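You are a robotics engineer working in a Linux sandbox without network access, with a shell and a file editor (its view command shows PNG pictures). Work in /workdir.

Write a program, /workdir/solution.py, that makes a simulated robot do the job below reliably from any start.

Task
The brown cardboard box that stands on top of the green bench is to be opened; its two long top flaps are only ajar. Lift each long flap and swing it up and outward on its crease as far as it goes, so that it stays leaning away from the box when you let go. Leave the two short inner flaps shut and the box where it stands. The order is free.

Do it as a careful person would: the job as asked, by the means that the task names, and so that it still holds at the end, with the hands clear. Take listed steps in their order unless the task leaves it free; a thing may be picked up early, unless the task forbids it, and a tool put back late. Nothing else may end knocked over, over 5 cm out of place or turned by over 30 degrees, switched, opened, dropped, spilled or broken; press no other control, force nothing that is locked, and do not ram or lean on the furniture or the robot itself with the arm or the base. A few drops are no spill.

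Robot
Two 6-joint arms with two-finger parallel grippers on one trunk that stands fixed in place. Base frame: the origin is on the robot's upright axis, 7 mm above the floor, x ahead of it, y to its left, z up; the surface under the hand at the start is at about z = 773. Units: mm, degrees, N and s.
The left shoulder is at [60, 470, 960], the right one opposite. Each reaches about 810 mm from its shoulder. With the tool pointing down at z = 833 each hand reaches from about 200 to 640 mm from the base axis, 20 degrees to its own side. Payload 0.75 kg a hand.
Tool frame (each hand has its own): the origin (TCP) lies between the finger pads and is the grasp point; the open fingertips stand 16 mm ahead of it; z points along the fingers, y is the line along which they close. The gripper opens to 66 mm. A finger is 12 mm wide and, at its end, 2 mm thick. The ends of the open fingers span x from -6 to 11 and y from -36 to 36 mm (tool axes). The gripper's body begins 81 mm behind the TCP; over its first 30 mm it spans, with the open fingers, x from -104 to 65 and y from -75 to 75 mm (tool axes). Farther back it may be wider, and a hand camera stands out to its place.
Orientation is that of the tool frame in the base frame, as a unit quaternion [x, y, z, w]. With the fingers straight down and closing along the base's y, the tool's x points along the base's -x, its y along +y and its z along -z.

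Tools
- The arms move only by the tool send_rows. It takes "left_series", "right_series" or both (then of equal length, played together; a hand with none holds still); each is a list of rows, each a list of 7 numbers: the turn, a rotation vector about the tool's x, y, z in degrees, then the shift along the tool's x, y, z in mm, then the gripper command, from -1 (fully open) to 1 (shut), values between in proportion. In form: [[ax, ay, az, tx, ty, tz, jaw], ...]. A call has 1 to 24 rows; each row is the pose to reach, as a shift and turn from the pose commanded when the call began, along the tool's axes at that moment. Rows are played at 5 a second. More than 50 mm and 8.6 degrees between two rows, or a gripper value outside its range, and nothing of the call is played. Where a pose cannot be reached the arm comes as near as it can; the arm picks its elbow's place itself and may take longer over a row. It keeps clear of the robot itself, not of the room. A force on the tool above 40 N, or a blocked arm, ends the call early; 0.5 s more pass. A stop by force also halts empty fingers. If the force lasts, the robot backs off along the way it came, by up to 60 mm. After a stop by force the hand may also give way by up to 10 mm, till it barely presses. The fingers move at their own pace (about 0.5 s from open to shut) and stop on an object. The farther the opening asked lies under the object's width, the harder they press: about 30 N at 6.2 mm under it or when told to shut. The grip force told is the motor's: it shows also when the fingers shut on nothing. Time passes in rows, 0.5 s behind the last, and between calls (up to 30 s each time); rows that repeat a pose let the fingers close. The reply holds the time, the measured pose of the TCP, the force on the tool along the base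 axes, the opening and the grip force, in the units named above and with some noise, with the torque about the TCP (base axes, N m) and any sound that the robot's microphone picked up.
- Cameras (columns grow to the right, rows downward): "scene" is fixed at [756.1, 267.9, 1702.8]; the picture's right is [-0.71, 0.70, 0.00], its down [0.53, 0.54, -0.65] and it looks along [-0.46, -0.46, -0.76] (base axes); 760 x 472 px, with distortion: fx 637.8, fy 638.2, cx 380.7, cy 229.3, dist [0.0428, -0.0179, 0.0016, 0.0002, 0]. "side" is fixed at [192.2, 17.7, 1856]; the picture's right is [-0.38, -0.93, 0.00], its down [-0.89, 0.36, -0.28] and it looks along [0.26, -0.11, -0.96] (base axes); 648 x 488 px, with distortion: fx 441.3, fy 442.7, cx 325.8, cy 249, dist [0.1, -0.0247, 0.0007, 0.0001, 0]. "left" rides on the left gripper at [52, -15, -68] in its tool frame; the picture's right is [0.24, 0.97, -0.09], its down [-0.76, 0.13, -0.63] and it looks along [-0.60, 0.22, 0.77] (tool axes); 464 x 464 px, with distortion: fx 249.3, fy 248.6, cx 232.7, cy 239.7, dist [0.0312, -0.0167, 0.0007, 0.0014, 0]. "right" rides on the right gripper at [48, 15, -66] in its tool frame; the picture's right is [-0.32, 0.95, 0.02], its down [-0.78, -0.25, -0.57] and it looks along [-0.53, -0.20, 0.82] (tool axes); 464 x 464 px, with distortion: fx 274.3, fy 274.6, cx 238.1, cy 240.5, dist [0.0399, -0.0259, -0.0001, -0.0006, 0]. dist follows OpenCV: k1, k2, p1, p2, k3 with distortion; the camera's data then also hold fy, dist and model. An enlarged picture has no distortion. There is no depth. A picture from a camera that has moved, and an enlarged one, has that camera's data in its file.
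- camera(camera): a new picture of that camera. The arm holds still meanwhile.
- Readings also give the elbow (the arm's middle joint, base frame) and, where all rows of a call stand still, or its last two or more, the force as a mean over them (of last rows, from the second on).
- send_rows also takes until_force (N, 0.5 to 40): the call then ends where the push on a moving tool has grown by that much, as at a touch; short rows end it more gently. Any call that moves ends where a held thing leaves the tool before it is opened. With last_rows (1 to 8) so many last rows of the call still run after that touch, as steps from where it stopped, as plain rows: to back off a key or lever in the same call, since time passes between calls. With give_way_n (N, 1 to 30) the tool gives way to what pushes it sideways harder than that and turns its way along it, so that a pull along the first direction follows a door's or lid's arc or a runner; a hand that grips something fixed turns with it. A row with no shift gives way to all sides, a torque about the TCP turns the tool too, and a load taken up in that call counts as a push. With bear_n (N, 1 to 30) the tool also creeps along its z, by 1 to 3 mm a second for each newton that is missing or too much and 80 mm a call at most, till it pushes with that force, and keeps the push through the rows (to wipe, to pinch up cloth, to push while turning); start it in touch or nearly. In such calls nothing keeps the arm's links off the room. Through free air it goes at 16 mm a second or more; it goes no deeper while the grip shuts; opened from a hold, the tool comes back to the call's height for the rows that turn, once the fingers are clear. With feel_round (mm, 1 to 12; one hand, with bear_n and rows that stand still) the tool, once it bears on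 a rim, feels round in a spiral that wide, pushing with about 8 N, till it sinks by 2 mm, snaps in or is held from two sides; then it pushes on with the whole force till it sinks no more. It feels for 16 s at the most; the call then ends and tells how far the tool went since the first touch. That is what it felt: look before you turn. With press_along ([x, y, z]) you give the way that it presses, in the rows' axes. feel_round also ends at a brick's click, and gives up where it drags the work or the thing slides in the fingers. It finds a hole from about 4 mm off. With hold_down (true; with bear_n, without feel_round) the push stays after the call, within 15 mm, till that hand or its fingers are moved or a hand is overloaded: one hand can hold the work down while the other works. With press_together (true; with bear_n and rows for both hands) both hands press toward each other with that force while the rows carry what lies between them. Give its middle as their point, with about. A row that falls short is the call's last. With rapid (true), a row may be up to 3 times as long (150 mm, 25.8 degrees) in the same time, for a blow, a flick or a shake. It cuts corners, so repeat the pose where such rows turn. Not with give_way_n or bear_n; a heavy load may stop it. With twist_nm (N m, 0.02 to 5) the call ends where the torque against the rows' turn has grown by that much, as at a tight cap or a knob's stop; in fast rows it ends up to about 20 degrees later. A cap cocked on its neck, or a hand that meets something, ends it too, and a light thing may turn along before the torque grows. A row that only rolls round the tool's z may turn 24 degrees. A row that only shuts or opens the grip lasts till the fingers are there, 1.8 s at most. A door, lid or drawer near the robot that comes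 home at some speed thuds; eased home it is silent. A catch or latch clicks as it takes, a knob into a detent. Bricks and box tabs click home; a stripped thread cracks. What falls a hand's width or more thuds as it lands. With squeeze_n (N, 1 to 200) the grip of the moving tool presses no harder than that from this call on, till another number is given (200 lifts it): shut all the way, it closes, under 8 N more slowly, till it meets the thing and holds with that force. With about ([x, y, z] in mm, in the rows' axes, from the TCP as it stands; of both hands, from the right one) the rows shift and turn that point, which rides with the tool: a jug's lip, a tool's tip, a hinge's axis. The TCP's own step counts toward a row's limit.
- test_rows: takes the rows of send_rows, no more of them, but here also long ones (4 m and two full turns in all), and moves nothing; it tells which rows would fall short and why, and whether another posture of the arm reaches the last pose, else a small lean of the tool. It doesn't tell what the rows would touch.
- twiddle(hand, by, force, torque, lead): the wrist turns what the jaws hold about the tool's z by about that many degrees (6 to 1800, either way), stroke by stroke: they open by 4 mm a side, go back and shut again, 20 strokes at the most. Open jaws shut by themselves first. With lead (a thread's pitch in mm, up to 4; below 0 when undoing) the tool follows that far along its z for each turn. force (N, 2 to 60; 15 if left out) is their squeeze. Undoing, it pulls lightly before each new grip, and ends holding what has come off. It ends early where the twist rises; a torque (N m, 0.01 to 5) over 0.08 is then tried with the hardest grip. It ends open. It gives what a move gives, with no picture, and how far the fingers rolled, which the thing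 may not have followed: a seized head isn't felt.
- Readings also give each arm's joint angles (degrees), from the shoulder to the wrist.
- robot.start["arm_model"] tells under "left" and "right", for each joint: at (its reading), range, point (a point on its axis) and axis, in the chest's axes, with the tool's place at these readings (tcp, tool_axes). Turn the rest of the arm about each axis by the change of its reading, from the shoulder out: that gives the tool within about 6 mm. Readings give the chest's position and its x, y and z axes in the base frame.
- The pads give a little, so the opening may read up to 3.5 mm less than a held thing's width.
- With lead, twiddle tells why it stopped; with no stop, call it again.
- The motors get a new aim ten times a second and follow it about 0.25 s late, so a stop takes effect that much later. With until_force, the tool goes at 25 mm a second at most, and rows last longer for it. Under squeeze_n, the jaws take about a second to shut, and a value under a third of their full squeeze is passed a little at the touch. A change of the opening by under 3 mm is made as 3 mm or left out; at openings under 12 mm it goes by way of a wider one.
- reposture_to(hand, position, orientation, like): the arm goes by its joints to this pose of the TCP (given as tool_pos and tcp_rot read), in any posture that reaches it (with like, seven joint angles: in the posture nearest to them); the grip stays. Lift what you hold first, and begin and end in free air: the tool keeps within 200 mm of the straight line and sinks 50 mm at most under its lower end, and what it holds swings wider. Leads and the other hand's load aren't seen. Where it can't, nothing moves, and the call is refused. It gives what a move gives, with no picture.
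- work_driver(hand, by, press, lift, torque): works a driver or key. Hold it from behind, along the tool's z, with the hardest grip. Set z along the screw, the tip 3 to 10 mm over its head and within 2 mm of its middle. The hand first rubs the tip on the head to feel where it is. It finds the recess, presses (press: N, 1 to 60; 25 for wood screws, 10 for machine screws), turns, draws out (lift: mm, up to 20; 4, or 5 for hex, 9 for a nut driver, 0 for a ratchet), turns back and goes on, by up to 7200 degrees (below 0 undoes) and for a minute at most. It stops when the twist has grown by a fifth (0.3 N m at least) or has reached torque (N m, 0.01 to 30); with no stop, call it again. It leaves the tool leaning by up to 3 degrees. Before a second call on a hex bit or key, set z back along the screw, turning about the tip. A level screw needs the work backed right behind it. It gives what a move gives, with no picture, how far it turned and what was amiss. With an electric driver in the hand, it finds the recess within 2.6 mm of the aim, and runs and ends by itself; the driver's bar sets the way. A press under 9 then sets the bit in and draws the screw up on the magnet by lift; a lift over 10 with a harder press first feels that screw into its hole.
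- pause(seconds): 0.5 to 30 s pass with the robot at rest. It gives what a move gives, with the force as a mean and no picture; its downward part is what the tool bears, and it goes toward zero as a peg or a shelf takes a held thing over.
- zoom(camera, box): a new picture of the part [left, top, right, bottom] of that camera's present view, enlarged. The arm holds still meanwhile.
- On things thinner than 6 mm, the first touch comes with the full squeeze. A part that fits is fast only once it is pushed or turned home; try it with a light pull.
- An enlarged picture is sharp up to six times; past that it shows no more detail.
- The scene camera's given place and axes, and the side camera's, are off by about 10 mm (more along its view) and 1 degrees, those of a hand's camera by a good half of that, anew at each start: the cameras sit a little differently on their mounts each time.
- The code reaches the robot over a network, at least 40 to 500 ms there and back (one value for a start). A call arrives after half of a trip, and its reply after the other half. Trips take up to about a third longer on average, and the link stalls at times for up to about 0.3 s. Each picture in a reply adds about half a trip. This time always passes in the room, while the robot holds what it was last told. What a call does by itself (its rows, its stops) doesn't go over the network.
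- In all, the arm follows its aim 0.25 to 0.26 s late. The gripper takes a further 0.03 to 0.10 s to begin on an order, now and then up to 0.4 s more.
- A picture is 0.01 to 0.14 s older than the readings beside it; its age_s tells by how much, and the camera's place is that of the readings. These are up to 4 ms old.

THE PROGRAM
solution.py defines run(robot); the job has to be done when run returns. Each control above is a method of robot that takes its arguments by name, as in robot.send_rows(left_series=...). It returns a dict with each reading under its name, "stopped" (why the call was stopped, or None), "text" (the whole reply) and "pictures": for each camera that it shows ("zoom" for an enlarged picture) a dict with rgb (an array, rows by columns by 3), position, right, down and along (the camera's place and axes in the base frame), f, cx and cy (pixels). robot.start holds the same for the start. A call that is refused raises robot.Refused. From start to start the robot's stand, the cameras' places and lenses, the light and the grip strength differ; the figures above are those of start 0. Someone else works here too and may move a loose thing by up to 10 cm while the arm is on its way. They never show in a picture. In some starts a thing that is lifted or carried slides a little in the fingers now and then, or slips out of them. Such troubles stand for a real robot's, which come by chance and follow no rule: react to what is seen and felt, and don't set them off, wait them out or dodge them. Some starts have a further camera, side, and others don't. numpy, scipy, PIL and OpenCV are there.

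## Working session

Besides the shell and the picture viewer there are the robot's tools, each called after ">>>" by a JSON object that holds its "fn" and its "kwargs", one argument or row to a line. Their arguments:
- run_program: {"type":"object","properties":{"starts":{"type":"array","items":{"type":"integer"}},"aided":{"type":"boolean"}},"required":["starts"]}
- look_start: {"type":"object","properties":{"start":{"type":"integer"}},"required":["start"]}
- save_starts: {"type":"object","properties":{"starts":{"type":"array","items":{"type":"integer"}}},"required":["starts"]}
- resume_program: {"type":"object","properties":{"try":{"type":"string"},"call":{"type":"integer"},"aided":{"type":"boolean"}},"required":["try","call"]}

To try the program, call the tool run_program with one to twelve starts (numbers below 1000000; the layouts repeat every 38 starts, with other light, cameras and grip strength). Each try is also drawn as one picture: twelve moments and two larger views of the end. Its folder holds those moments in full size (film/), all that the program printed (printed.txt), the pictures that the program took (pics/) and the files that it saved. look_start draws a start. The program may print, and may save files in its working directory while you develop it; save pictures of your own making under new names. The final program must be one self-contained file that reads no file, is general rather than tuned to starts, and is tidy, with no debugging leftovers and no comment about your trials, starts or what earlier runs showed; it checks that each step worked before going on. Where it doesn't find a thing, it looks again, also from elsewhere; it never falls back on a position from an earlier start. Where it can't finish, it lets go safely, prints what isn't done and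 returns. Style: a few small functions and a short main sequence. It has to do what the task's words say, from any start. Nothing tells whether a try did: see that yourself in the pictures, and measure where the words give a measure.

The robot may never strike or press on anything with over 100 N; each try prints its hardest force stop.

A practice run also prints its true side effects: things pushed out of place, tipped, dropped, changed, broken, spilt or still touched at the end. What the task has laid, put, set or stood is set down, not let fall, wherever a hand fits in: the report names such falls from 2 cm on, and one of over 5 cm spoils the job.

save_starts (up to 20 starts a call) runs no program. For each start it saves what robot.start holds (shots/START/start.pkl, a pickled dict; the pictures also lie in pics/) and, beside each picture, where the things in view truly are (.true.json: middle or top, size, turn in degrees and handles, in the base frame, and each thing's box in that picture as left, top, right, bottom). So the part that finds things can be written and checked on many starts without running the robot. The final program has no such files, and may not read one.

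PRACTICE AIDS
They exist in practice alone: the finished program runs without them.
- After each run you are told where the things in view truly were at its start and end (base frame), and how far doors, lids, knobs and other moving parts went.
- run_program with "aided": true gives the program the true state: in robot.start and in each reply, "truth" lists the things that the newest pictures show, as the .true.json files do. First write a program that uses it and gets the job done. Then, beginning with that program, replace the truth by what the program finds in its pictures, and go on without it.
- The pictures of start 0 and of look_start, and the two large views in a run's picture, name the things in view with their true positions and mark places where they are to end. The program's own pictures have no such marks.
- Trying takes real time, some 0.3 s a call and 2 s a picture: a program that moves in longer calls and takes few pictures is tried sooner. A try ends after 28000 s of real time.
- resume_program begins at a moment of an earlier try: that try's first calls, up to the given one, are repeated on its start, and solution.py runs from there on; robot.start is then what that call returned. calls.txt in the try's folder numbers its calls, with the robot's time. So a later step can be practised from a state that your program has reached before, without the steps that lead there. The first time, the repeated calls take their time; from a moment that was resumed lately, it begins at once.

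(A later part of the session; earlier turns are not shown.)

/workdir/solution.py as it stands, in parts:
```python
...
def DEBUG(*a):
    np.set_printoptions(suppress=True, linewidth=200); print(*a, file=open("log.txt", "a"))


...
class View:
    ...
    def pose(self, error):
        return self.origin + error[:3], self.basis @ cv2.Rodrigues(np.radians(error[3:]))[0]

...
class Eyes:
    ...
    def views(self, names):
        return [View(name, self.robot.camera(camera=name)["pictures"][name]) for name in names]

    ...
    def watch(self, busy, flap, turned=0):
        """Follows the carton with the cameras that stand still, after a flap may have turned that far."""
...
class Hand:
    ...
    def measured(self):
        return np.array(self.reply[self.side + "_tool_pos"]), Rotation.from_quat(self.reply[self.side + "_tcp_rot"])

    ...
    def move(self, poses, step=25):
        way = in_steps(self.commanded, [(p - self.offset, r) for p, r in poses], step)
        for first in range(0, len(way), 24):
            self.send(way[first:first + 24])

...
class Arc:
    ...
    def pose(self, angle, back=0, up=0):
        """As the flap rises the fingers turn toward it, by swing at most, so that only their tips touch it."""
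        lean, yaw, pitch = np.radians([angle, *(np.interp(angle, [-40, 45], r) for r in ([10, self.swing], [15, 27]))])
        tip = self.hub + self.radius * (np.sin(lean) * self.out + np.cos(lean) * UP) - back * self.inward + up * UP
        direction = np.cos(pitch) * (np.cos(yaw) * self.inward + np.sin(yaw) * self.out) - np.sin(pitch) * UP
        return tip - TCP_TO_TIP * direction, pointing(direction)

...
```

View /workdir/runs/011_start116/film.png

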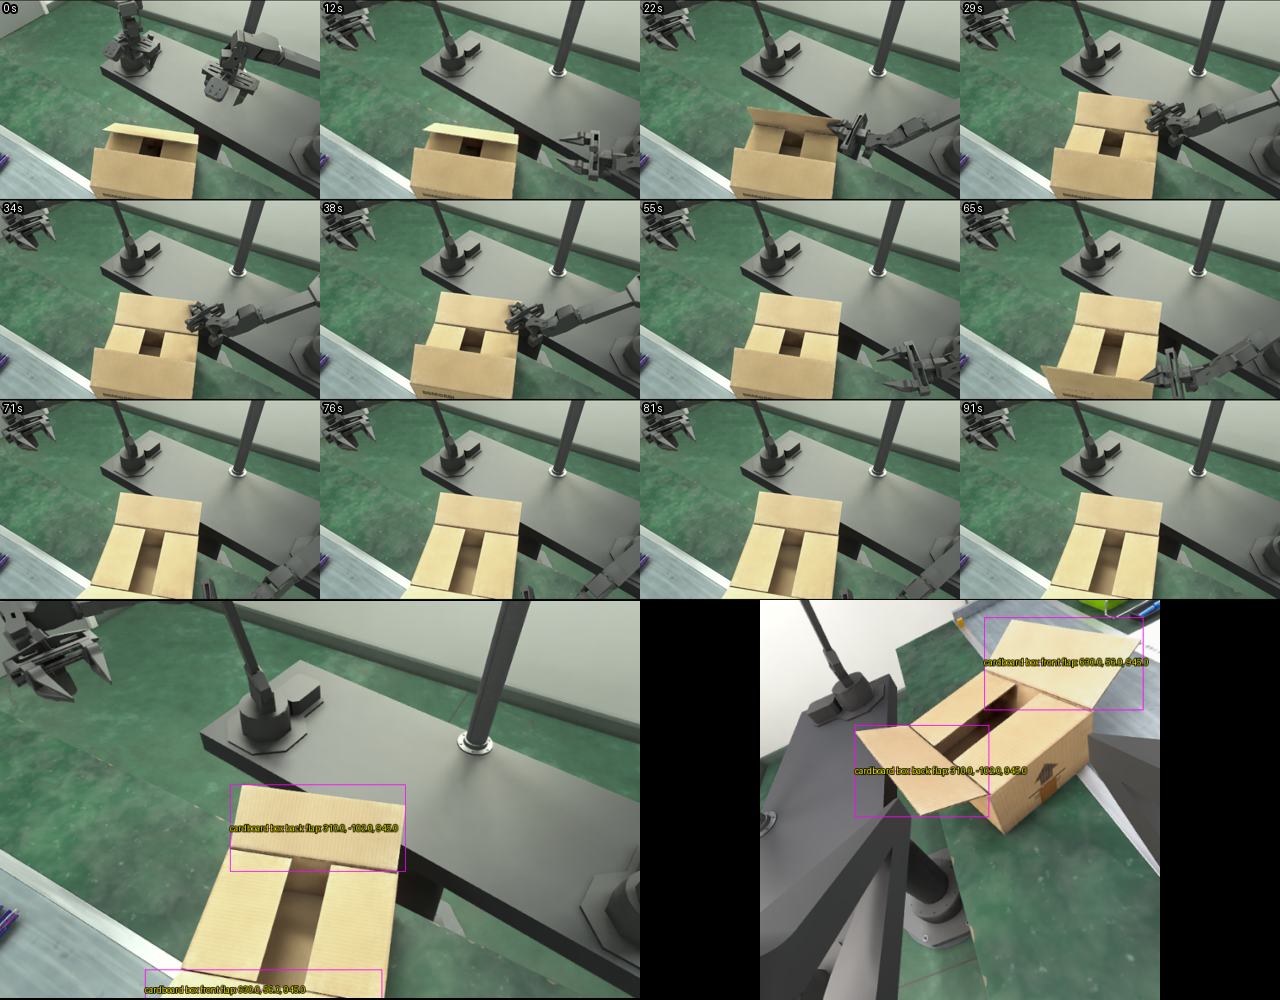

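```bash
cd /workdir && cat -n solution.py
```

```text
     1	"""Opens the two long flaps of the carton on the bench.
     2	
     3	The carton is found by fitting a model of its edges to the pictures. For each flap, one hand slips
     4	its shut fingers under it from the carton's end and carries it round its crease up to the stop,
     5	while the other hand's camera and the fixed cameras watch the flap and the carton.
     6	"""
     7	from collections import namedtuple
     8	
     9	import cv2
    10	import numpy as np
    11	from scipy.spatial.transform import Rotation
    12	
    13	UP = np.array([0.0, 0.0, 1.0])
    14	SIDES = {"left": 1, "right": -1}
    15	
    16	# A carton is a vector: x, y, z of the middle of its rim, then the entries named here.
    17	# Flap angles are degrees from upright: below 0 over the carton, above 0 leaning away from it.
    18	YAW, ROCK, SCALE, BACK, FRONT = range(3, 8)
    19	FLAPS = {BACK: "near long flap", FRONT: "far long flap"}
    20	SIZE = np.array([268.0, 348.0, 142.0])              # width, length and height at scale 1
    21	ANY_CARTON = np.array([0, 0, 920, 0, 0, 1, -45, -45.0])
    22	STOP = 60                                           # about where a crease stops its flap
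    23	WIDE_OPEN = STOP - 5
    24	
    25	# How far each entry of a carton may be off, in a new search, while it is watched, and when it is known.
    26	SEARCHED = np.array([100, 100, 30, 45, 0.01, 0.06, 20, 20])
    27	WATCHED = np.array([10, 10, 4, 4, 2, 1e-4, 15, 15])
    28	KNOWN = np.full(8, 1e-4)
    29	REACHES = (40, 40, 28, 20, 14, 10, 8, 6, 4, 3, 3)   # pixels searched across the edges, round by round
    30	FINE_REACH = 14                                     # from here on, edges inside the outline count too
    31	GOOD_SHARE = 0.5                                    # of a view's edge points, matched in a good fit
    32	
    33	# The model's faces (a corner and its two neighbours) and edges, as numbers of corners().
    34	FACES = np.array([(0, 1, 5), (10, 11, 15), (0, 1, 10), (5, 6, 15), (1, 6, 11), (2, 3, 12), (7, 8, 17)])
    35	END_EDGES = [(0, 1), (5, 6), (0, 5), (1, 6), (2, 3), (7, 8), (4, 9)]
    36	EDGES = END_EDGES + [(a + 10, b + 10) for a, b in END_EDGES] + [(a, a + 10) for a in (0, 1, 3, 5, 6, 8)]
    37	RIM = [1, 6, 11, 16]
    38	TANGENTS = np.repeat([np.eye(20)[b] - np.eye(20)[a] for a, b in EDGES], 12, axis=0)
    39	POINTS = np.maximum(-TANGENTS, 0) + TANGENTS * np.tile(np.linspace(0.07, 0.93, 12), len(EDGES))[:, None]
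    40	
    41	# Where the hands wait and watch (x, y to their own side, z, downward slope of the fingers).
    42	POSTS = [(450, 450, 1180, 0.33), (420, 500, 1230, 0.3), (480, 400, 1230, 0.5)]
    43	SHOULDER = np.array([60.0, 470.0, 960.0])
    44	ARM, WRIST_TO_TCP, TCP_TO_TIP = 606, 200, 16
    45	OPEN, SHUT = -1.0, 1.0
    46	UNDER_END, UNDER_EDGE = 42, 30                      # fingertips from a flap's end and from its free edge
    47	TRIES = 4
    48	
    49	Fit = namedtuple("Fit", "box errors share")
    50	
    51	
    52	class Trouble(Exception):
    53	    """A step did not go as planned."""
    54	
    55	
    56	def DEBUG(*a):
    57	    np.set_printoptions(suppress=True, linewidth=200); print(*a, file=open("log.txt", "a"))
    58	
    59	
    60	def unit(v):
    61	    return v / np.linalg.norm(v, axis=-1, keepdims=True)
    62	
    63	
    64	# ---------------------------------------------------------------- the carton's model
    65	
    66	def axes(box):
    67	    """The carton's directions across, along and up."""
    68	    return Rotation.from_euler("ZY", box[[YAW, ROCK]], degrees=True).as_matrix().T
    69	
    70	
    71	def corners(box):
    72	    """Foot, rim, crease, long flap's edge and short flap's edge; for both sides, at both ends."""
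    73	    w, l, h = SIZE * box[SCALE] * [0.5, 0.5, 1]
    74	    end = []
    75	    for out, angle in zip((-1, 1), np.radians(box[BACK:])):
    76	        edge = [out * (w - 2) * (1 + np.sin(angle)), l - 3, 5 + (w - 2) * np.cos(angle)]
    77	        end += [[out * w, l, -h - 1], [out * w, l, 1], [out * (w - 2), l - 3, 5], edge, [out * (w - 4), l - w - 1, 1]]
    78	    return box[:3] + np.vstack([end, np.array(end) * [1, -1, 1]]) @ axes(box)
    79	
    80	
    81	def depth_of(shape, origin, rays):
    82	    """After how many of its lengths each ray meets the carton; infinite where it misses."""
    83	    corner = shape[FACES[:, 0]]
    84	    u, v = shape[FACES[:, 1]] - corner, shape[FACES[:, 2]] - corner
    85	    normal = np.cross(u, v)
    86	    depth = ((corner - origin) * normal).sum(1) / (rays @ normal.T + 1e-9)
    87	    hit = origin + depth[..., None] * rays[:, None] - corner
    88	    a, b = (hit * u).sum(2) / (u * u).sum(1), (hit * v).sum(2) / (v * v).sum(1)
    89	    return np.where((depth > 0) & (abs(a - 0.5) <= 0.5) & (abs(b - 0.5) <= 0.5), depth, np.inf).min(1)
    90	
    91	
    92	def shift_between(a, b):
    93	    """The farthest that a corner of the rim lies apart in two cartons."""
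    94	    return np.linalg.norm(corners(a) - corners(b), axis=1)[RIM].max()
    95	
    96	
    97	def with_angles(box, flap, angles):
    98	    return [np.r_[box[:flap], angle, box[flap + 1:]] for angle in angles]
    99	
   100	
   101	# ---------------------------------------------------------------- fitting the model to pictures
   102	
   103	def cardboard(rgb):
   104	    """From 0 to 1, how much each pixel looks like cardboard, allowing for colour cast and glare."""
   105	    r, g, b = np.moveaxis(rgb + 8, 2, 0)
   106	    warmth = (r - b) / r
   107	    grey = (abs(r - g) < 0.12 * r) & (abs(warmth) < 0.25) & (r < 230)
   108	    warmth = warmth - np.median(np.append(warmth[grey], 0)) * np.interp(r, [200, 263], [1, 0.3])
   109	    usual = np.interp(r, [40, 70, 200, 263], [0.6, 0.36, 0.3, 0.08])
   110	    return np.clip(2 * np.minimum(warmth / usual - 0.3, 8 * ((r - g) / r + 0.08)), 0, 1).astype(np.float32)
   111	
   112	
   113	class View:
   114	    """An undistorted picture. A camera's error is a shift (mm) and a turn (degrees) from its given place."""
   115	
   116	    def __init__(self, name, pic):
   117	        self.size = pic["rgb"].shape[1::-1]
   118	        self.focal, self.centre = np.array([pic["f"], pic.get("fy", pic["f"])]), np.array([pic["cx"], pic["cy"]])
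   119	        self.origin = np.array(pic["position"], float)
   120	        self.basis = Rotation.from_matrix([pic["right"], pic["down"], pic["along"]]).as_matrix()
   121	        self.doubt = np.repeat([9.0, 2.5] if name in SIDES else [6.0, 0.6], 3)
   122	        lens = np.c_[np.diag(np.r_[self.focal, 1])[:, :2], np.r_[self.centre, 1]]
   123	        dist = np.array(pic.get("dist", np.zeros(5)), float)
   124	        rgb = cv2.GaussianBlur(np.asarray(pic["rgb"], np.float32), (0, 0), 0.7)
   125	        self.image = np.dstack([rgb, cardboard(rgb)])
   126	        self.image = self.sample(cv2.initUndistortRectifyMap(lens, dist, None, lens, self.size, cv2.CV_32FC2)[0])
   127	
   128	    def pose(self, error):
   129	        return self.origin + error[:3], self.basis @ cv2.Rodrigues(np.radians(error[3:]))[0]
   130	
   131	    def project(self, points, error):
   132	        origin, basis = self.pose(error)
   133	        local = (points - origin) @ basis.T
   134	        return local[..., :2] / np.maximum(local[..., 2:], 1) * self.focal + self.centre
   135	
   136	    def rays(self, pixels, error):
   137	        return np.c_[(pixels - self.centre) / self.focal, np.ones(len(pixels))] @ self.pose(error)[1]
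   138	
   139	    def holds(self, pixels):
   140	        return (abs(pixels / self.size - 0.5) < 0.48).all(-1)
   141	
   142	    def sample(self, pixels):
   143	        return cv2.remap(self.image, pixels.astype(np.float32), None, cv2.INTER_LINEAR, borderMode=cv2.BORDER_REPLICATE)
   144	
   145	
   146	def edge_points(view, box, error):
   147	    """The model's edge points in a view: pixels, normals, the carton's side (0 for both), and which are seen."""
   148	    shape, origin = corners(box), view.pose(error)[0]
   149	    points = POINTS @ shape
   150	    pixel = view.project(points, error)
   151	    normal = unit(view.project(points + 0.01 * TANGENTS @ shape, error) - pixel + 1e-9)[:, ::-1] * [1, -1]
   152	    ahead, behind = (np.isfinite(depth_of(shape, origin, view.rays(pixel + s * normal, error))) for s in (3, -3))
   153	    seen = (depth_of(shape, origin, points - origin) > 0.98) & view.holds(pixel)
   154	    return pixel, normal, 1.0 * ahead - behind, seen
   155	
   156	
   157	def edge_scores(view, pixel, normal, inward, reach):
   158	    """How much each place from -reach to reach along the normals looks like an edge of the carton."""
   159	    width = max(2, reach // 2)
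   160	    line = pixel[:, None] + np.arange(0.5 - reach - width, reach + width)[:, None] * normal[:, None]
   161	    profile = np.mean([view.sample(line + normal[:, None, ::-1] * [s, -s]) for s in (-2, 0, 2)], 0)
   162	    total = np.cumsum(np.pad(profile, ((0, 0), (1, 0), (0, 0))), 1)
   163	    mean = (total[:, width:] - total[:, :-width]) / width
   164	    before, after = mean[:, :-width], mean[:, width:]
   165	    score = 0.5 * inward[:, None] * (after - before)[..., 3]
   166	    if reach <= FINE_REACH:
   167	        rise, level = (np.linalg.norm(c[..., :3], axis=2) for c in (after - before, (after + before) / 2))
   168	        brown = np.maximum(after[..., 3] * (inward[:, None] >= 0), before[..., 3] * (inward[:, None] <= 0))
   169	        score += rise / (level + 60) * (0.45 + brown)
   170	    return score * view.holds(pixel[:, None] + np.arange(-reach, reach + 1)[:, None] * normal[:, None])
   171	
   172	
   173	def match(view, box, error, reach):
   174	    """The seen edge points: their numbers, the nearby edge in the picture, its normal and its strength."""
   175	    pixel, normal, inward, seen = edge_points(view, box, error)
   176	    score, places = edge_scores(view, pixel, normal, inward, reach), np.arange(-reach, reach + 1)
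   177	    top = np.argmax((score * (1 - 0.4 * (places / reach) ** 2))[:, 1:-1], 1) + 1
   178	    low, peak, high = (score[np.arange(len(top)), top + k] for k in (-1, 0, 1))
   179	    away = places[top] + np.clip((high - low) / np.maximum(2 * (2 * peak - low - high), 1e-6), -0.5, 0.5)
   180	    index = np.flatnonzero(seen & ((inward != 0) | (reach <= FINE_REACH)))
   181	    return index, (pixel + away[:, None] * normal)[index], normal[index], np.clip(peak / 0.3, 0, 1)[index]
   182	
   183	
   184	def linearise(views, state, reach):
   185	    """For all matched points: the miss in pixels, its slope by the state, its strength and its view."""
   186	    nudges = np.diag([1, 1, 1, 0.1, 0.1, 0.002, 0.2, 0.2, 1, 1, 1, 0.05, 0.05, 0.05])
   187	    shapes, parts = [corners(state[:8] + nudge[:8]) for nudge in nudges], []
   188	    for k, view in enumerate(views):
   189	        own = np.r_[0:8, 8 + 6 * k:14 + 6 * k]
   190	        error = state[own[8:]]
   191	        index, found, normal, strength = match(view, state[:8], error, reach)
   192	        here = view.project(POINTS[index] @ shapes[-1], error)
   193	        nudged = np.array([view.project(POINTS[index] @ s, error + n[8:]) for s, n in zip(shapes, nudges)])
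   194	        slope = np.zeros((len(index), len(state)))
   195	        slope[:, own] = ((nudged - here) * normal).sum(2).T / nudges.diagonal()
   196	        parts.append((((found - here) * normal).sum(1), slope, strength, np.full(len(index), k)))
   197	    return map(np.concatenate, zip(*parts))
   198	
   199	
   200	def refine(views, box, doubt, errors, reaches=REACHES, cameras_known=False):
   201	    """Moves the carton, and the cameras unless they are known, till the model's edges lie on the pictures'."""
   202	    state = np.concatenate([box, *errors])
   203	    expected = np.r_[box, state[8:] * cameras_known]
   204	    stiffness = np.concatenate([doubt, *(view.doubt * (0.003 if cameras_known else 1) for view in views)]) ** -2.0
   205	    for reach in reaches:
   206	        miss, slope, strength, owner = linearise(views, state, reach)
   207	        step = np.zeros(len(state))
   208	        for spread in reach / np.array([2, 2, 4, 4, 4]):
   209	            weight = strength / ((1 + ((miss - slope @ step) / spread) ** 2) * (1 + reach / 6)) ** 2
   210	            step = np.linalg.solve(slope.T @ (slope * weight[:, None]) + np.diag(stiffness),
   211	                                   slope.T @ (weight * miss) + stiffness * (expected - state))
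   212	        state = state + step
   213	    matched = strength * np.exp(-0.5 * ((miss - slope @ step) / 1.2) ** 2)
   214	    share = np.bincount(owner, matched, len(views)) / (np.bincount(owner, minlength=len(views)) + 5)
   215	    return Fit(state[:8], state[8:].reshape(-1, 6), share)
   216	
   217	
   218	def best(fits):
   219	    return max(fits, key=lambda fit: fit.share.mean())
   220	
   221	
   222	def brownest_place(views, height):
   223	    """The place over the bench where a carton would cover the most cardboard in the pictures."""
   224	    places = np.mgrid[200:800:20, -400:401:20, 0:1].reshape(3, -1).T + height * UP
   225	    points = places[:, None] + np.mgrid[-110:111:55, -110:111:55, -120:1:60].reshape(3, -1).T
   226	    pixels = [view.project(points, np.zeros(6)) for view in views]
   227	    brown = sum(((view.sample(p)[..., 3] - 0.5) * view.holds(p)).sum(1) for view, p in zip(views, pixels))
   228	    return places[brown.argmax()]
   229	
   230	
   231	def find_carton(views, last):
   232	    """The best fit from many first guesses: of place and turn, then of each flap's angle."""
   233	    place, errors = brownest_place(views, last[2]), np.zeros((len(views), 6))
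   234	    guesses = [np.r_[last[:ROCK], 0, last[SCALE:]]] + [np.r_[place, yaw, 0, last[SCALE:]] for yaw in range(-60, 91, 30)]
   235	    fit = best(refine(views, guess, SEARCHED, errors) for guess in guesses)
   236	    for flap in FLAPS:
   237	        guesses = with_angles(fit.box, flap, range(-65, 61, 25))
   238	        fit = best([fit] + [refine(views, guess, SEARCHED, fit.errors, REACHES[3:]) for guess in guesses])
   239	    return fit
   240	
   241	
   242	class Eyes:
   243	    """Keeps the carton as last seen, and the errors of the cameras that saw it."""
   244	
   245	    def __init__(self, robot):
   246	        self.robot, self.box, self.errors = robot, ANY_CARTON, {}
   247	        self.cameras = [name for name in ("left", "right", "scene", "side") if name in robot.start["pictures"]]
   248	
   249	    def views(self, names):
   250	        return [View(name, self.robot.camera(camera=name)["pictures"][name]) for name in names]
   251	
   252	    def find(self):
   253	        """Searches all cameras' pictures anew; tells whether two of them show the carton clearly."""
   254	        fit = find_carton(self.views(self.cameras), self.box)
   255	        DEBUG("find", np.round(fit.box, 2), np.round(fit.share, 2))
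   256	        if (fit.share > GOOD_SHARE).sum() < 2:
   257	            return False
   258	        self.box, self.errors = fit.box, dict(zip(self.cameras, fit.errors))
   259	        return True
   260	
   261	    def watch(self, busy, flap, turned=0):
   262	        """Follows the carton with the cameras that stand still, after a flap may have turned that far."""
   263	        names = [name for name in self.cameras if name != busy]
   264	        views, errors = self.views(names), [self.errors[name] for name in names]
   265	        guesses = with_angles(self.box, flap, self.box[flap] + np.arange(0, turned + 11, 10))
   266	        fit = best(refine(views, guess, WATCHED, errors, REACHES[3:], cameras_known=True) for guess in guesses)
   267	        DEBUG("  watch", round(turned, 1), np.round(fit.box, 1), np.round(fit.share, 2), round(shift_between(fit.box, self.box), 1))
   268	        if fit.share.max() < GOOD_SHARE:
   269	            raise Trouble("the carton is not where it was last seen")
   270	        self.box = fit.box
   271	        return self.box
   272	
   273	    def tip_error(self, hand):
   274	        """How far the fingertips truly lie from their reading, by the hand's own view of the carton."""
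   275	        view, = self.views([hand.side])
   276	        turns = [np.zeros(3), *(6 * np.eye(3)), *(-6 * np.eye(3))]
   277	        fit = best(refine([view], self.box, KNOWN, [np.r_[0, 0, 0, turn]]) for turn in turns)
   278	        origin, basis = view.pose(fit.errors[0])
   279	        error = origin + view.basis @ (hand.tip() - view.origin) @ basis - hand.tip()
   280	        DEBUG("  tip", np.round(error), np.round(fit.errors[0], 1), np.round(fit.share, 2))
   281	        return error if fit.share[0] > 0.8 * GOOD_SHARE and np.linalg.norm(error) < 40 else np.zeros(3)
   282	
   283	
   284	# ---------------------------------------------------------------- moving the hands
   285	
   286	def pointing(direction):
   287	    """The tool's orientation with the fingers along a direction and the camera on top."""
   288	    z = unit(direction)
   289	    y = unit(np.cross(z, UP))
   290	    return Rotation.from_matrix(np.c_[np.cross(y, z), y, z])
   291	
   292	
   293	def in_steps(start, poses, step):
   294	    """The way from start through the poses, cut into steps that fit in a row."""
   295	    way = []
   296	    for (p, r), (q, s) in zip([start, *poses], poses):
   297	        turn = (r.inv() * s).as_rotvec()
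   298	        count = int(max(np.linalg.norm(q - p) / step, np.degrees(np.linalg.norm(turn)) / 7)) + 1
   299	        way += [(p + (q - p) * k, r * Rotation.from_rotvec(turn * k)) for k in np.arange(1, count + 1) / count]
   300	    return way
   301	
   302	
   303	class Hand:
   304	    """One arm. A pose is the TCP's position and orientation; offset is how far the hand lands off its command."""
   305	
   306	    def __init__(self, robot, side):
   307	        self.robot, self.side, self.reply = robot, side, robot.start
   308	        self.commanded, self.post, self.jaw, self.offset = self.measured(), None, OPEN, np.zeros(3)
   309	
   310	    def measured(self):
   311	        return np.array(self.reply[self.side + "_tool_pos"]), Rotation.from_quat(self.reply[self.side + "_tcp_rot"])
   312	
   313	    def tip(self):
   314	        position, turn = self.measured()
   315	        return position + turn.apply([0, 0, TCP_TO_TIP])
   316	
   317	    def send(self, way):
   318	        position, turn = self.commanded
   319	        rows = [[*(turn.inv() * r).as_rotvec(degrees=True).tolist(), *turn.inv().apply(p - position).tolist(), self.jaw]
   320	                for p, r in way]
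   321	        self.reply = self.robot.send_rows(**{self.side + "_series": rows})
   322	        self.commanded = way[-1]
   323	        if self.reply["stopped"] or "out of reach" in self.reply["text"]:
   324	            self.commanded, self.offset = self.measured(), np.zeros(3)
   325	            raise Trouble(f"the {self.side} arm was stopped: {self.reply['stopped'] or 'out of reach'}")
   326	
   327	    def move(self, poses, step=25):
   328	        way = in_steps(self.commanded, [(p - self.offset, r) for p, r in poses], step)
   329	        for first in range(0, len(way), 24):
   330	            self.send(way[first:first + 24])
   331	
   332	    def move_exactly(self, pose, tip_error):
   333	        """Goes to a pose and makes up for the arm's sag and for the error of its readings."""
   334	        for _ in range(5):
   335	            self.move([pose])
   336	            miss = self.measured()[0] + tip_error - pose[0]
   337	            if np.linalg.norm(miss) < 5:
   338	                return
   339	            self.offset = np.clip(self.offset + miss, -60, 60)
   340	        if np.linalg.norm(miss) > 12:
   341	            raise Trouble(f"the {self.side} hand does not get to the flap")
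   342	
   343	    def take_post(self, x, y, z, slope):
   344	        """Goes to wait beside the carton, high above the bench and looking across it."""
   345	        post = np.array([x, y * SIDES[self.side], z], float), pointing(np.array([0.03, -SIDES[self.side], -slope]))
   346	        self.reply = self.robot.reposture_to(hand=self.side, position=post[0].tolist(), orientation=post[1].as_quat().tolist())
   347	        self.commanded = self.post = post
   348	        if self.reply["stopped"]:
   349	            raise Trouble(f"the {self.side} arm was stopped: {self.reply['stopped']}")
   350	
   351	    def withdraw(self, inward):
   352	        """Lifts off the flap, backs out over the carton's end and returns to the post."""
   353	        (position, turn), self.offset = self.commanded, np.zeros(3)
   354	        self.move([(position + 45 * UP - 10 * inward, turn), (position + 85 * UP - 120 * inward, turn)], step=15)
   355	        self.jaw = OPEN
   356	        self.move([self.post])
   357	
   358	
   359	class Arc:
   360	    """The fingertips' way round a flap's crease, at the carton's end on that hand's side."""
   361	
   362	    def __init__(self, box, flap, side, swing):
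   363	        across, along, _ = axes(box)
   364	        half_width, half_length, _ = SIZE * box[SCALE] / 2
   365	        self.side, self.swing, self.radius = side, swing, half_width - UNDER_EDGE
   366	        self.out = across if flap == FRONT else -across
   367	        self.inward = -SIDES[side] * np.copysign(1, along[1]) * along
   368	        self.hub = box[:3] + (half_width - 2) * self.out + 5 * UP - (half_length - UNDER_END) * self.inward
   369	        self.entry = max(box[flap] - 20, -78)
   370	
   371	    def pose(self, angle, back=0, up=0):
   372	        """As the flap rises the fingers turn toward it, by swing at most, so that only their tips touch it."""
   373	        lean, yaw, pitch = np.radians([angle, *(np.interp(angle, [-40, 45], r) for r in ([10, self.swing], [15, 27]))])
   374	        tip = self.hub + self.radius * (np.sin(lean) * self.out + np.cos(lean) * UP) - back * self.inward + up * UP
   375	        direction = np.cos(pitch) * (np.cos(yaw) * self.inward + np.sin(yaw) * self.out) - np.sin(pitch) * UP
   376	        return tip - TCP_TO_TIP * direction, pointing(direction)
   377	
   378	    def leeway(self):
   379	        """How far the arm stays from its limits all along the way."""
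   380	        poses = [self.pose(self.entry, 150), self.pose(STOP, up=60), *map(self.pose, np.linspace(self.entry, STOP + 8, 7))]
   381	        return min(arm_leeway(self.side, *pose) for pose in poses)
   382	
   383	
   384	def arm_leeway(side, position, turn):
   385	    """How far a pose lies inside the arm's reach and the bend of its wrist; below 0 when outside."""
   386	    fingers = turn.apply([0, 0, 1])
   387	    wrist = position - WRIST_TO_TCP * fingers - SHOULDER * [1, SIDES[side], 1]
   388	    span, way = np.linalg.norm(wrist), unit(wrist)
   389	    stretch = min(span / ARM, 1)
   390	    forearm = stretch * way - np.sqrt(1 - stretch ** 2) * unit(UP - way[2] * way)
   391	    bend = np.degrees(np.arccos(np.clip(forearm @ fingers, -1, 1)))
   392	    return min((ARM - 6 - span) / 2, (span - 150) / 2, bend - 15, 126 - bend)
   393	
   394	
   395	def arcs_for(box, flap):
   396	    """The ways that the hands can take, the easiest first."""
   397	    arcs = [Arc(box, flap, side, swing) for side in SIDES for swing in range(10, 61, 10)]
   398	    arcs.sort(key=lambda arc: min(arc.leeway(), 25) + 0.01 * (arc.leeway() - arc.swing), reverse=True)
   399	    return [arc for arc in arcs if arc.leeway() > 0]
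   400	
   401	
   402	# ---------------------------------------------------------------- the steps of the job
   403	
   404	def survey(robot, hands, eyes):
   405	    """Finds the carton and its flaps, trying other posts for the hands where it is not seen."""
   406	    for post in POSTS:
   407	        for hand in hands.values():
   408	            hand.take_post(*post)
   409	        robot.pause(seconds=0.5)
   410	        if eyes.find():
   411	            return eyes.box
   412	    raise Trouble("the carton was not found")
   413	
   414	
   415	def reach_under(hand, eyes, flap, arc):
   416	    """Slips the shut fingers into the gap under the flap, as long as the carton stays where it was."""
   417	    planned = eyes.box
   418	
   419	    def check_carton():
   420	        if shift_between(eyes.watch(hand.side, flap), planned) > 12:
   421	            raise Trouble("the carton has moved")
   422	
   423	    hand.move([arc.pose(arc.entry, 170, 120), arc.pose(arc.entry, 160, 50)])
   424	    check_carton()
   425	    tip_error = eyes.tip_error(hand)
   426	    hand.jaw, hand.offset = SHUT, tip_error
   427	    hand.te = tip_error  # DEBUG
   428	    hand.move_exactly(arc.pose(arc.entry, 130), tip_error)
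   429	    hand.move_exactly(arc.pose(arc.entry, 75), tip_error)
   430	    check_carton()
   431	    hand.move([arc.pose(arc.entry)], step=12)
   432	
   433	
   434	def swing_to_stop(hand, eyes, flap, arc):
   435	    """Carries the flap round in ever smaller steps, till the carton stirs or the flap turns no farther."""
   436	    start, aim, idle = eyes.box, arc.entry, 0
   437	    while aim < STOP + 25 and idle < 6:
   438	        before = eyes.box
   439	        step = np.clip(0.6 * (STOP - max(before[flap], aim)), 2, 55)
   440	        hand.move([arc.pose(angle) for angle in np.linspace(aim, aim + step, int(step / 5) + 2)[1:]], step=12)
   441	        aim += step
   442	        box = eyes.watch(hand.side, flap, step)
   443	        DEBUG("      aim", round(aim, 1), "miss", np.round(hand.measured()[0] + hand.te - arc.pose(aim)[0]), hand.reply[hand.side + "_force"])
   444	        if box[flap] > WIDE_OPEN and step < 4 and shift_between(box, before) > 3:
   445	            return
   446	        if shift_between(box, start) > 20:
   447	            raise Trouble("the carton slides along with the flap")
   448	        idle = idle + step if box[flap] - before[flap] < 0.3 * step else 0
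   449	
   450	
   451	def open_flap(robot, hands, eyes, flap):
   452	    """Swings one flap open, and again from where it stands if it is not seen wide open after letting go."""
   453	    for attempt in range(TRIES):
   454	        arcs = arcs_for(eyes.box, flap)
   455	        if eyes.box[flap] > WIDE_OPEN or not arcs:
   456	            return
   457	        arc = arcs[attempt % len(arcs)]
   458	        hand = hands[arc.side]
   459	        DEBUG(FLAPS[flap], arc.side, arc.swing, round(arc.leeway()))
   460	        try:
   461	            reach_under(hand, eyes, flap, arc)
   462	            swing_to_stop(hand, eyes, flap, arc)
   463	        except (Trouble, robot.Refused) as trouble:
   464	            print(f"Letting go of the {FLAPS[flap]}: {trouble}.")
   465	        hand.withdraw(arc.inward)
   466	        survey(robot, hands, eyes)
   467	
   468	
   469	def run(robot):
   470	    hands, eyes = {side: Hand(robot, side) for side in SIDES}, Eyes(robot)
   471	    try:
   472	        survey(robot, hands, eyes)
   473	        for flap in FLAPS:
   474	            open_flap(robot, hands, eyes, flap)
   475	    except (Trouble, robot.Refused) as trouble:
   476	        print(f"Cannot go on: {trouble}.")
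   477	    for flap, name in FLAPS.items():
   478	        if eyes.box[flap] > WIDE_OPEN:
   479	            print(f"The {name} leans outward by {eyes.box[flap]:.0f} degrees.")
   480	        else:
   481	            print(f"Not done: the {name} is not wide open.")
```

```bash
cd /workdir && ls runs | tail -8 && for s in 114 123; do echo == $s; cat runs/011_start$s/log.txt; cat runs/011_start$s/printed.txt; done
```

```text
010_start8
010_start9
011_start114
011_start116
011_start123
011_start124
011_start125
011_start135
== 114
find [497.67 -74.13 907.92 -10.09   0.     0.96 -48.97 -47.78] [0.82 0.66 0.79 0.76]
near long flap right 10 35
  watch 0 [497.7 -74.1 908.2 -10.1   0.    1.  -49.2 -47.9] [0.82 0.79 0.76] 0.4
  tip [-17. -11. -13.] [-9.7 -4.6 -9.   4.7 -2.4 -4.1] [0.57]
  watch 0 [497.7 -74.2 908.2 -10.1   0.1   1.  -49.1 -48. ] [0.81 0.79 0.76] 0.1
  watch 55.0 [493.7 -69.8 907.5 -11.4  -0.3   1.   -9.2 -47.8] [0.71 0.69 0.73] 10.9
      aim -14.0 miss [  8.   1. -12.] [15.3, 3.9, -4.2]
  watch 41.5 [494.  -69.8 907.3 -11.4  -0.4   1.   28.6 -47.6] [0.74 0.76 0.66] 0.6
      aim 27.5 miss [ 8.  2. -8.] [13.5, 4.4, -2.9]
  watch 18.8 [496.3 -70.2 907.1 -11.5   0.4   1.   55.4 -48.9] [0.71 0.76 0.69] 3.3
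      aim 46.4 miss [ 7.  2. -7.] [13.8, 5.2, -2.2]
  watch 2.7 [496.1 -70.2 907.2 -11.5   0.5   1.   58.9 -48.9] [0.71 0.76 0.71] 0.3
      aim 49.1 miss [ 7.  2. -7.] [14.2, 5.6, -3.0]
  watch 2.0 [496.1 -70.1 907.3 -11.5   0.5   1.   61.3 -48.9] [0.71 0.76 0.72] 0.2
      aim 51.1 miss [ 7.  2. -7.] [14.1, 5.0, -2.8]
  watch 2.0 [496.  -70.1 907.3 -11.5   0.5   1.   62.5 -48.9] [0.72 0.76 0.72] 0.1
      aim 53.1 miss [ 7.  2. -6.] [14.2, 4.0, -1.9]
  watch 2.0 [493.7 -69.7 909.3 -11.5  -0.3   1.   62.7 -48.6] [0.72 0.76 0.72] 4.6
      aim 55.1 miss [ 7.  2. -5.] [13.6, 4.7, 0.1]
find [491.15 -70.29 909.51 -11.4   -0.     0.96  59.95 -47.95] [0.78 0.75 0.82 0.79]
far long flap right 20 28
  watch 0 [491.1 -70.2 909.7 -11.4  -0.2   1.   59.8 -48.2] [0.78 0.82 0.79] 0.6
  tip [-18.  -0.  -9.] [-8.5  6.1 -2.3  5.7 -2.6 -6. ] [0.61]
  watch 0 [491.1 -70.3 909.7 -11.4  -0.2   1.   59.8 -48.2] [0.78 0.82 0.79] 0.1
  watch 55.0 [497.  -67.8 908.9  -9.9   0.4   1.   60.8  -7.9] [0.79 0.84 0.78] 12.2
      aim -13.0 miss [ 2.  2. -4.] [-17.6, -3.3, -0.2]
  watch 40.7 [496.8 -67.8 908.8  -9.9   0.5   1.   60.8  29.7] [0.81 0.85 0.84] 0.2
      aim 27.8 miss [ 2.  3. -5.] [-22.9, -3.3, -0.8]
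  watch 18.2 [496.6 -67.8 908.7  -9.9   0.4   1.   60.6  51.8] [0.82 0.79 0.84] 0.3
      aim 45.9 miss [ 1.  2. -5.] [-21.7, -3.6, -0.5]
  watch 4.9 [496.4 -67.8 908.7  -9.9   0.3   1.   60.4  57.9] [0.82 0.81 0.83] 0.3
      aim 50.8 miss [ 1.  2. -6.] [-24.6, -3.2, -0.2]
  watch 2.0 [496.4 -67.8 908.8  -9.9   0.3   1.   60.2  60.3] [0.82 0.81 0.83] 0.1
      aim 52.8 miss [ 2.  3. -5.] [-24.7, -2.9, -0.2]
  watch 2.0 [498.  -68.1 910.2  -9.9   0.9   1.   60.1  60.6] [0.81 0.82 0.83] 3.3
      aim 54.8 miss [ 2.  4. -3.] [-24.2, -2.6, 0.2]
find [499.39 -67.78 906.98  -9.92   0.     0.96  59.84  60.05] [0.84 0.76 0.87 0.87]
The near long flap leans outward by 60 degrees.
The far long flap leans outward by 60 degrees.
== 123
find [458.16  18.33 925.58   0.25  -0.     1.02 -48.54 -47.78] [0.8  0.85 0.86 0.83]
near long flap right 10 37
  watch 0 [458.2  18.3 925.5   0.2  -0.1   1.  -48.4 -47.8] [0.76 0.86 0.83] 0.4
  tip [ 6. -4. 10.] [ 2.8 -9.5  6.2 -4.5  2.3  0.8] [0.7]
  watch 0 [458.2  18.3 925.3   0.3  -0.2   1.  -48.4 -47.7] [0.79 0.87 0.83] 0.4
  watch 55.0 [458.8  18.3 925.4   0.3   0.1   1.   -6.5 -48.3] [0.73 0.74 0.85] 0.9
      aim -13.5 miss [  5.   3. -10.] [14.8, 5.5, -3.7]
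  watch 39.9 [459.2  18.3 925.3   0.3  -0.    1.   33.  -48.6] [0.76 0.8  0.75] 0.6
      aim 26.4 miss [ 5.  2. -6.] [13.1, 5.6, -3.5]
  watch 16.2 [459.4  18.4 925.4   0.3   0.1   1.   49.7 -48.8] [0.77 0.8  0.8 ] 0.4
      aim 42.6 miss [ 4.  2. -6.] [11.6, 6.3, -1.8]
  watch 6.2 [459.4  18.4 925.4   0.4   0.1   1.   54.7 -48.9] [0.77 0.81 0.8 ] 0.1
      aim 48.8 miss [ 4.  2. -5.] [12.3, 6.6, -3.3]
  watch 3.2 [459.3  18.4 925.3   0.3   0.1   1.   57.9 -48.9] [0.77 0.81 0.8 ] 0.1
      aim 51.9 miss [ 4.  2. -5.] [12.6, 6.8, -2.6]
  watch 2.0 [459.4  18.4 925.4   0.4   0.1   1.   59.6 -48.9] [0.77 0.81 0.8 ] 0.2
      aim 53.9 miss [ 3.  2. -5.] [11.3, 5.8, -3.0]
  watch 2.0 [459.1  18.4 925.5   0.3  -0.    1.   60.3 -48.8] [0.77 0.81 0.8 ] 0.6
      aim 55.9 miss [ 4.  2. -3.] [11.4, 4.4, -0.2]
  watch 2.0 [457.2  18.4 927.3   0.4  -0.7   1.   60.3 -49.1] [0.77 0.81 0.8 ] 4.0
      aim 57.9 miss [ 4.  3. -1.] [10.3, 5.1, 1.1]
find [459.24  18.52 922.56   0.26  -0.     1.03  60.14 -49.01] [0.8  0.85 0.84 0.85]
far long flap left 40 17
  watch 0 [459.   18.5 922.6   0.3  -0.1   1.   60.  -48.7] [0.85 0.84 0.85] 0.4
  tip [-1.  9.  2.] [-1.4 12.4 -1.1  2.5 -3.  -3.6] [0.62]
  watch 0 [459.   18.5 922.6   0.3  -0.1   1.   60.  -48.8] [0.84 0.84 0.85] 0.0
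  watch 55.0 [458.9  18.6 922.    0.3   0.    1.   60.1  -8.6] [0.84 0.82 0.84] 1.0
      aim -14.0 miss [ 0.  1. -3.] [-17.6, 6.9, -0.6]
  watch 41.1 [459.2  18.6 921.6   0.3   0.3   1.   60.6  31.5] [0.85 0.84 0.86] 1.1
      aim 27.1 miss [ 2.  1. -5.] [-21.2, 7.8, -2.0]
  watch 17.1 [459.2  18.6 921.1   0.3   0.6   1.   60.9  49.5] [0.82 0.82 0.87] 1.2
      aim 44.2 miss [ 1.  1. -5.] [-22.0, 8.9, -0.7]
  watch 6.3 [459.   18.7 921.2   0.3   0.4   1.   60.5  57.5] [0.83 0.81 0.86] 0.6
      aim 50.5 miss [-1. -1. -7.] [-21.1, 7.3, 0.6]
  watch 2.0 [459.1  18.7 921.2   0.3   0.5   1.   60.6  59.1] [0.8  0.81 0.86] 0.2
      aim 52.5 miss [ 0. -2. -6.] [-23.0, 7.4, -0.3]
  watch 2.0 [459.   18.8 921.3   0.3   0.4   1.   60.5  59.9] [0.83 0.82 0.86] 0.4
      aim 54.5 miss [-0. -3. -3.] [-23.2, 6.2, 1.0]
  watch 2.0 [456.5  26.3 921.1  -2.8   0.3   1.   60.3  59.9] [0.81 0.82 0.86] 19.3
      aim 56.5 miss [-0. -3. -2.] [-23.1, 5.5, 0.8]
find [459.56  26.06 922.94  -2.86   0.     1.03  59.82  59.92] [0.77 0.84 0.86 0.88]
The near long flap leans outward by 60 degrees.
The far long flap leans outward by 60 degrees.
```

```bash
cd /workdir && ls runs/011_start114 runs/011_start114/film && ls runs/011_start114/pics | wc -l && cat runs/011_start114/calls.txt | cut -c1-150 | head -60
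```

```text
runs/011_start114:
calls.txt
film
film.png
log.txt
pics
printed.txt
solution.py

runs/011_start114/film:
00_0s.png
01_12s.png
02_18s.png
03_28s.png
04_33s.png
05_39s.png
06_50s.png
07_60s.png
08_67s.png
09_76s.png
10_80s.png
11_91s.png
138
1 2.5 s reposture_to
2 4.9 s reposture_to
3 6.1 s pause
4 6.4 s camera
5 6.7 s camera
6 7.0 s camera
7 7.3 s camera
8 12.0 s send_rows
9 12.2 s camera
10 12.5 s camera
11 12.9 s camera
12 13.3 s camera
13 15.0 s send_rows
14 15.9 s send_rows
15 17.3 s send_rows
16 17.5 s camera
17 17.8 s camera
18 18.1 s camera
19 20.5 s send_rows
20 23.6 s send_rows
21 23.8 s camera
22 24.1 s camera
23 24.4 s camera
24 27.4 s send_rows
25 27.6 s camera
26 28.0 s camera
27 28.3 s camera
28 30.3 s send_rows
29 30.6 s camera
30 30.9 s camera
31 31.2 s camera
32 32.4 s send_rows
33 32.6 s camera
34 33.0 s camera
35 33.3 s camera
36 34.5 s send_rows
37 34.7 s camera
38 35.0 s camera
39 35.3 s camera
40 36.5 s send_rows
41 36.7 s camera
42 37.0 s camera
43 37.3 s camera
44 38.5 s send_rows
45 38.7 s camera
46 39.0 s camera
47 39.4 s camera
48 42.7 s send_rows
49 45.7 s send_rows
50 46.6 s reposture_to
51 47.5 s reposture_to
52 48.7 s pause
53 49.0 s camera
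54 49.3 s camera
55 49.6 s camera
56 49.9 s camera
57 54.5 s send_rows
58 54.6 s camera
59 55.0 s camera
60 55.3 s camera
```

```bash
cd /workdir && cp solution.py dev/sol_v1.py && python3 - <<'E'
s=open('solution.py').read()
s=s.replace("""    hand.move([arc.pose(arc.entry)], step=12)
""","""    for back in (50, 25, 0):
        hand.move([arc.pose(arc.entry, back)], step=12)
        eyes.watch(hand.side, flap); eyes.views([hand.side])
        DEBUG("      back", back, "miss", np.round(hand.measured()[0] + hand.te - arc.pose(arc.entry, back)[0]), hand.reply[hand.side + "_force"])
""")
s=s.replace("2, 55)","2, 10 if aim < 0 else 55)")
s=s.replace("""        box = eyes.watch(hand.side, flap, step)
""","""        box = eyes.watch(hand.side, flap, step)
        if aim < 10: eyes.views([hand.side])
""")
open('solution.py','w').write(s)
E
```

```text
(no output)
```

>>> {"fn": "run_program", "kwargs": {
  "starts": [114]
}}

```text
start 114: the program ran to its end; ended at 137 s after 199 calls; force stops 0; side effects: none; picture: runs/012_start114/film.png
truly, at the start (base frame, mm): cardboard box back flap middle [424.0, -56.0, 957.0], turned to -48.2 degrees (shut -90.0, open 60.0); cardboard box front flap middle [582.0, -85.0, 957.0], turned to -48.2 degrees (shut -90.0, open 60.0); cardboard box left flap middle [484.0, -171.0, 911.0], turned to -90.0 degrees (shut -90.0, open 60.0); cardboard box right flap middle [521.0, 30.0, 911.0], turned to -90.0 degrees (shut -90.0, open 60.0); cardboard box middle [503.0, -71.0, 842.0], turned 80.0 degrees
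truly, at the end (base frame, mm): cardboard box back flap middle [325.0, -38.0, 947.0], turned to 60.0 degrees (shut -90.0, open 60.0); cardboard box front flap middle [683.0, -102.0, 947.0], turned to 60.0 degrees (shut -90.0, open 60.0); cardboard box left flap middle [486.0, -171.0, 911.0], turned to -90.0 degrees (shut -90.0, open 60.0)
truly, parts that move: cardboard box back flap turns from -90 (shut) to 60 (open) degrees: -48.2 at the start, -48.2 to 60 on the way, 60 at the end; cardboard box front flap turns from -90 (shut) to 60 (open) degrees: -48.2 at the start, -48.7 to 60 on the way, 60 at the end; cardboard box left flap turns from -90 (shut) to 60 (open) degrees: -90 at the start, -90 to -90 on the way, -90 at the end; cardboard box right flap turns from -90 (shut) to 60 (open) degrees: -90 at the start, -90 to -90 on the way, -90 at the end; finished handle number eleven power button slides from 0 (shut) to 1 (open) mm: -0 at the start, -0 to -0 on the way, -0 at the end; finished handle number eleven mode button slides from 0 (shut) to 1 (open) mm: -0 at the start, -0 to -0 on the way, -0 at the end; finished handle number eleven plus button slides from 0 (shut) to 1 (open) mm: -0 at the start, -0 to -0 on the way, -0 at the end; finished handle number eleven minus button slides from 0 (shut) to 1 (open) mm: -0 at the start, -0 to -0 on the way, -0 at the end
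The near long flap leans outward by 60 degrees.
The far long flap leans outward by 60 degrees.
```

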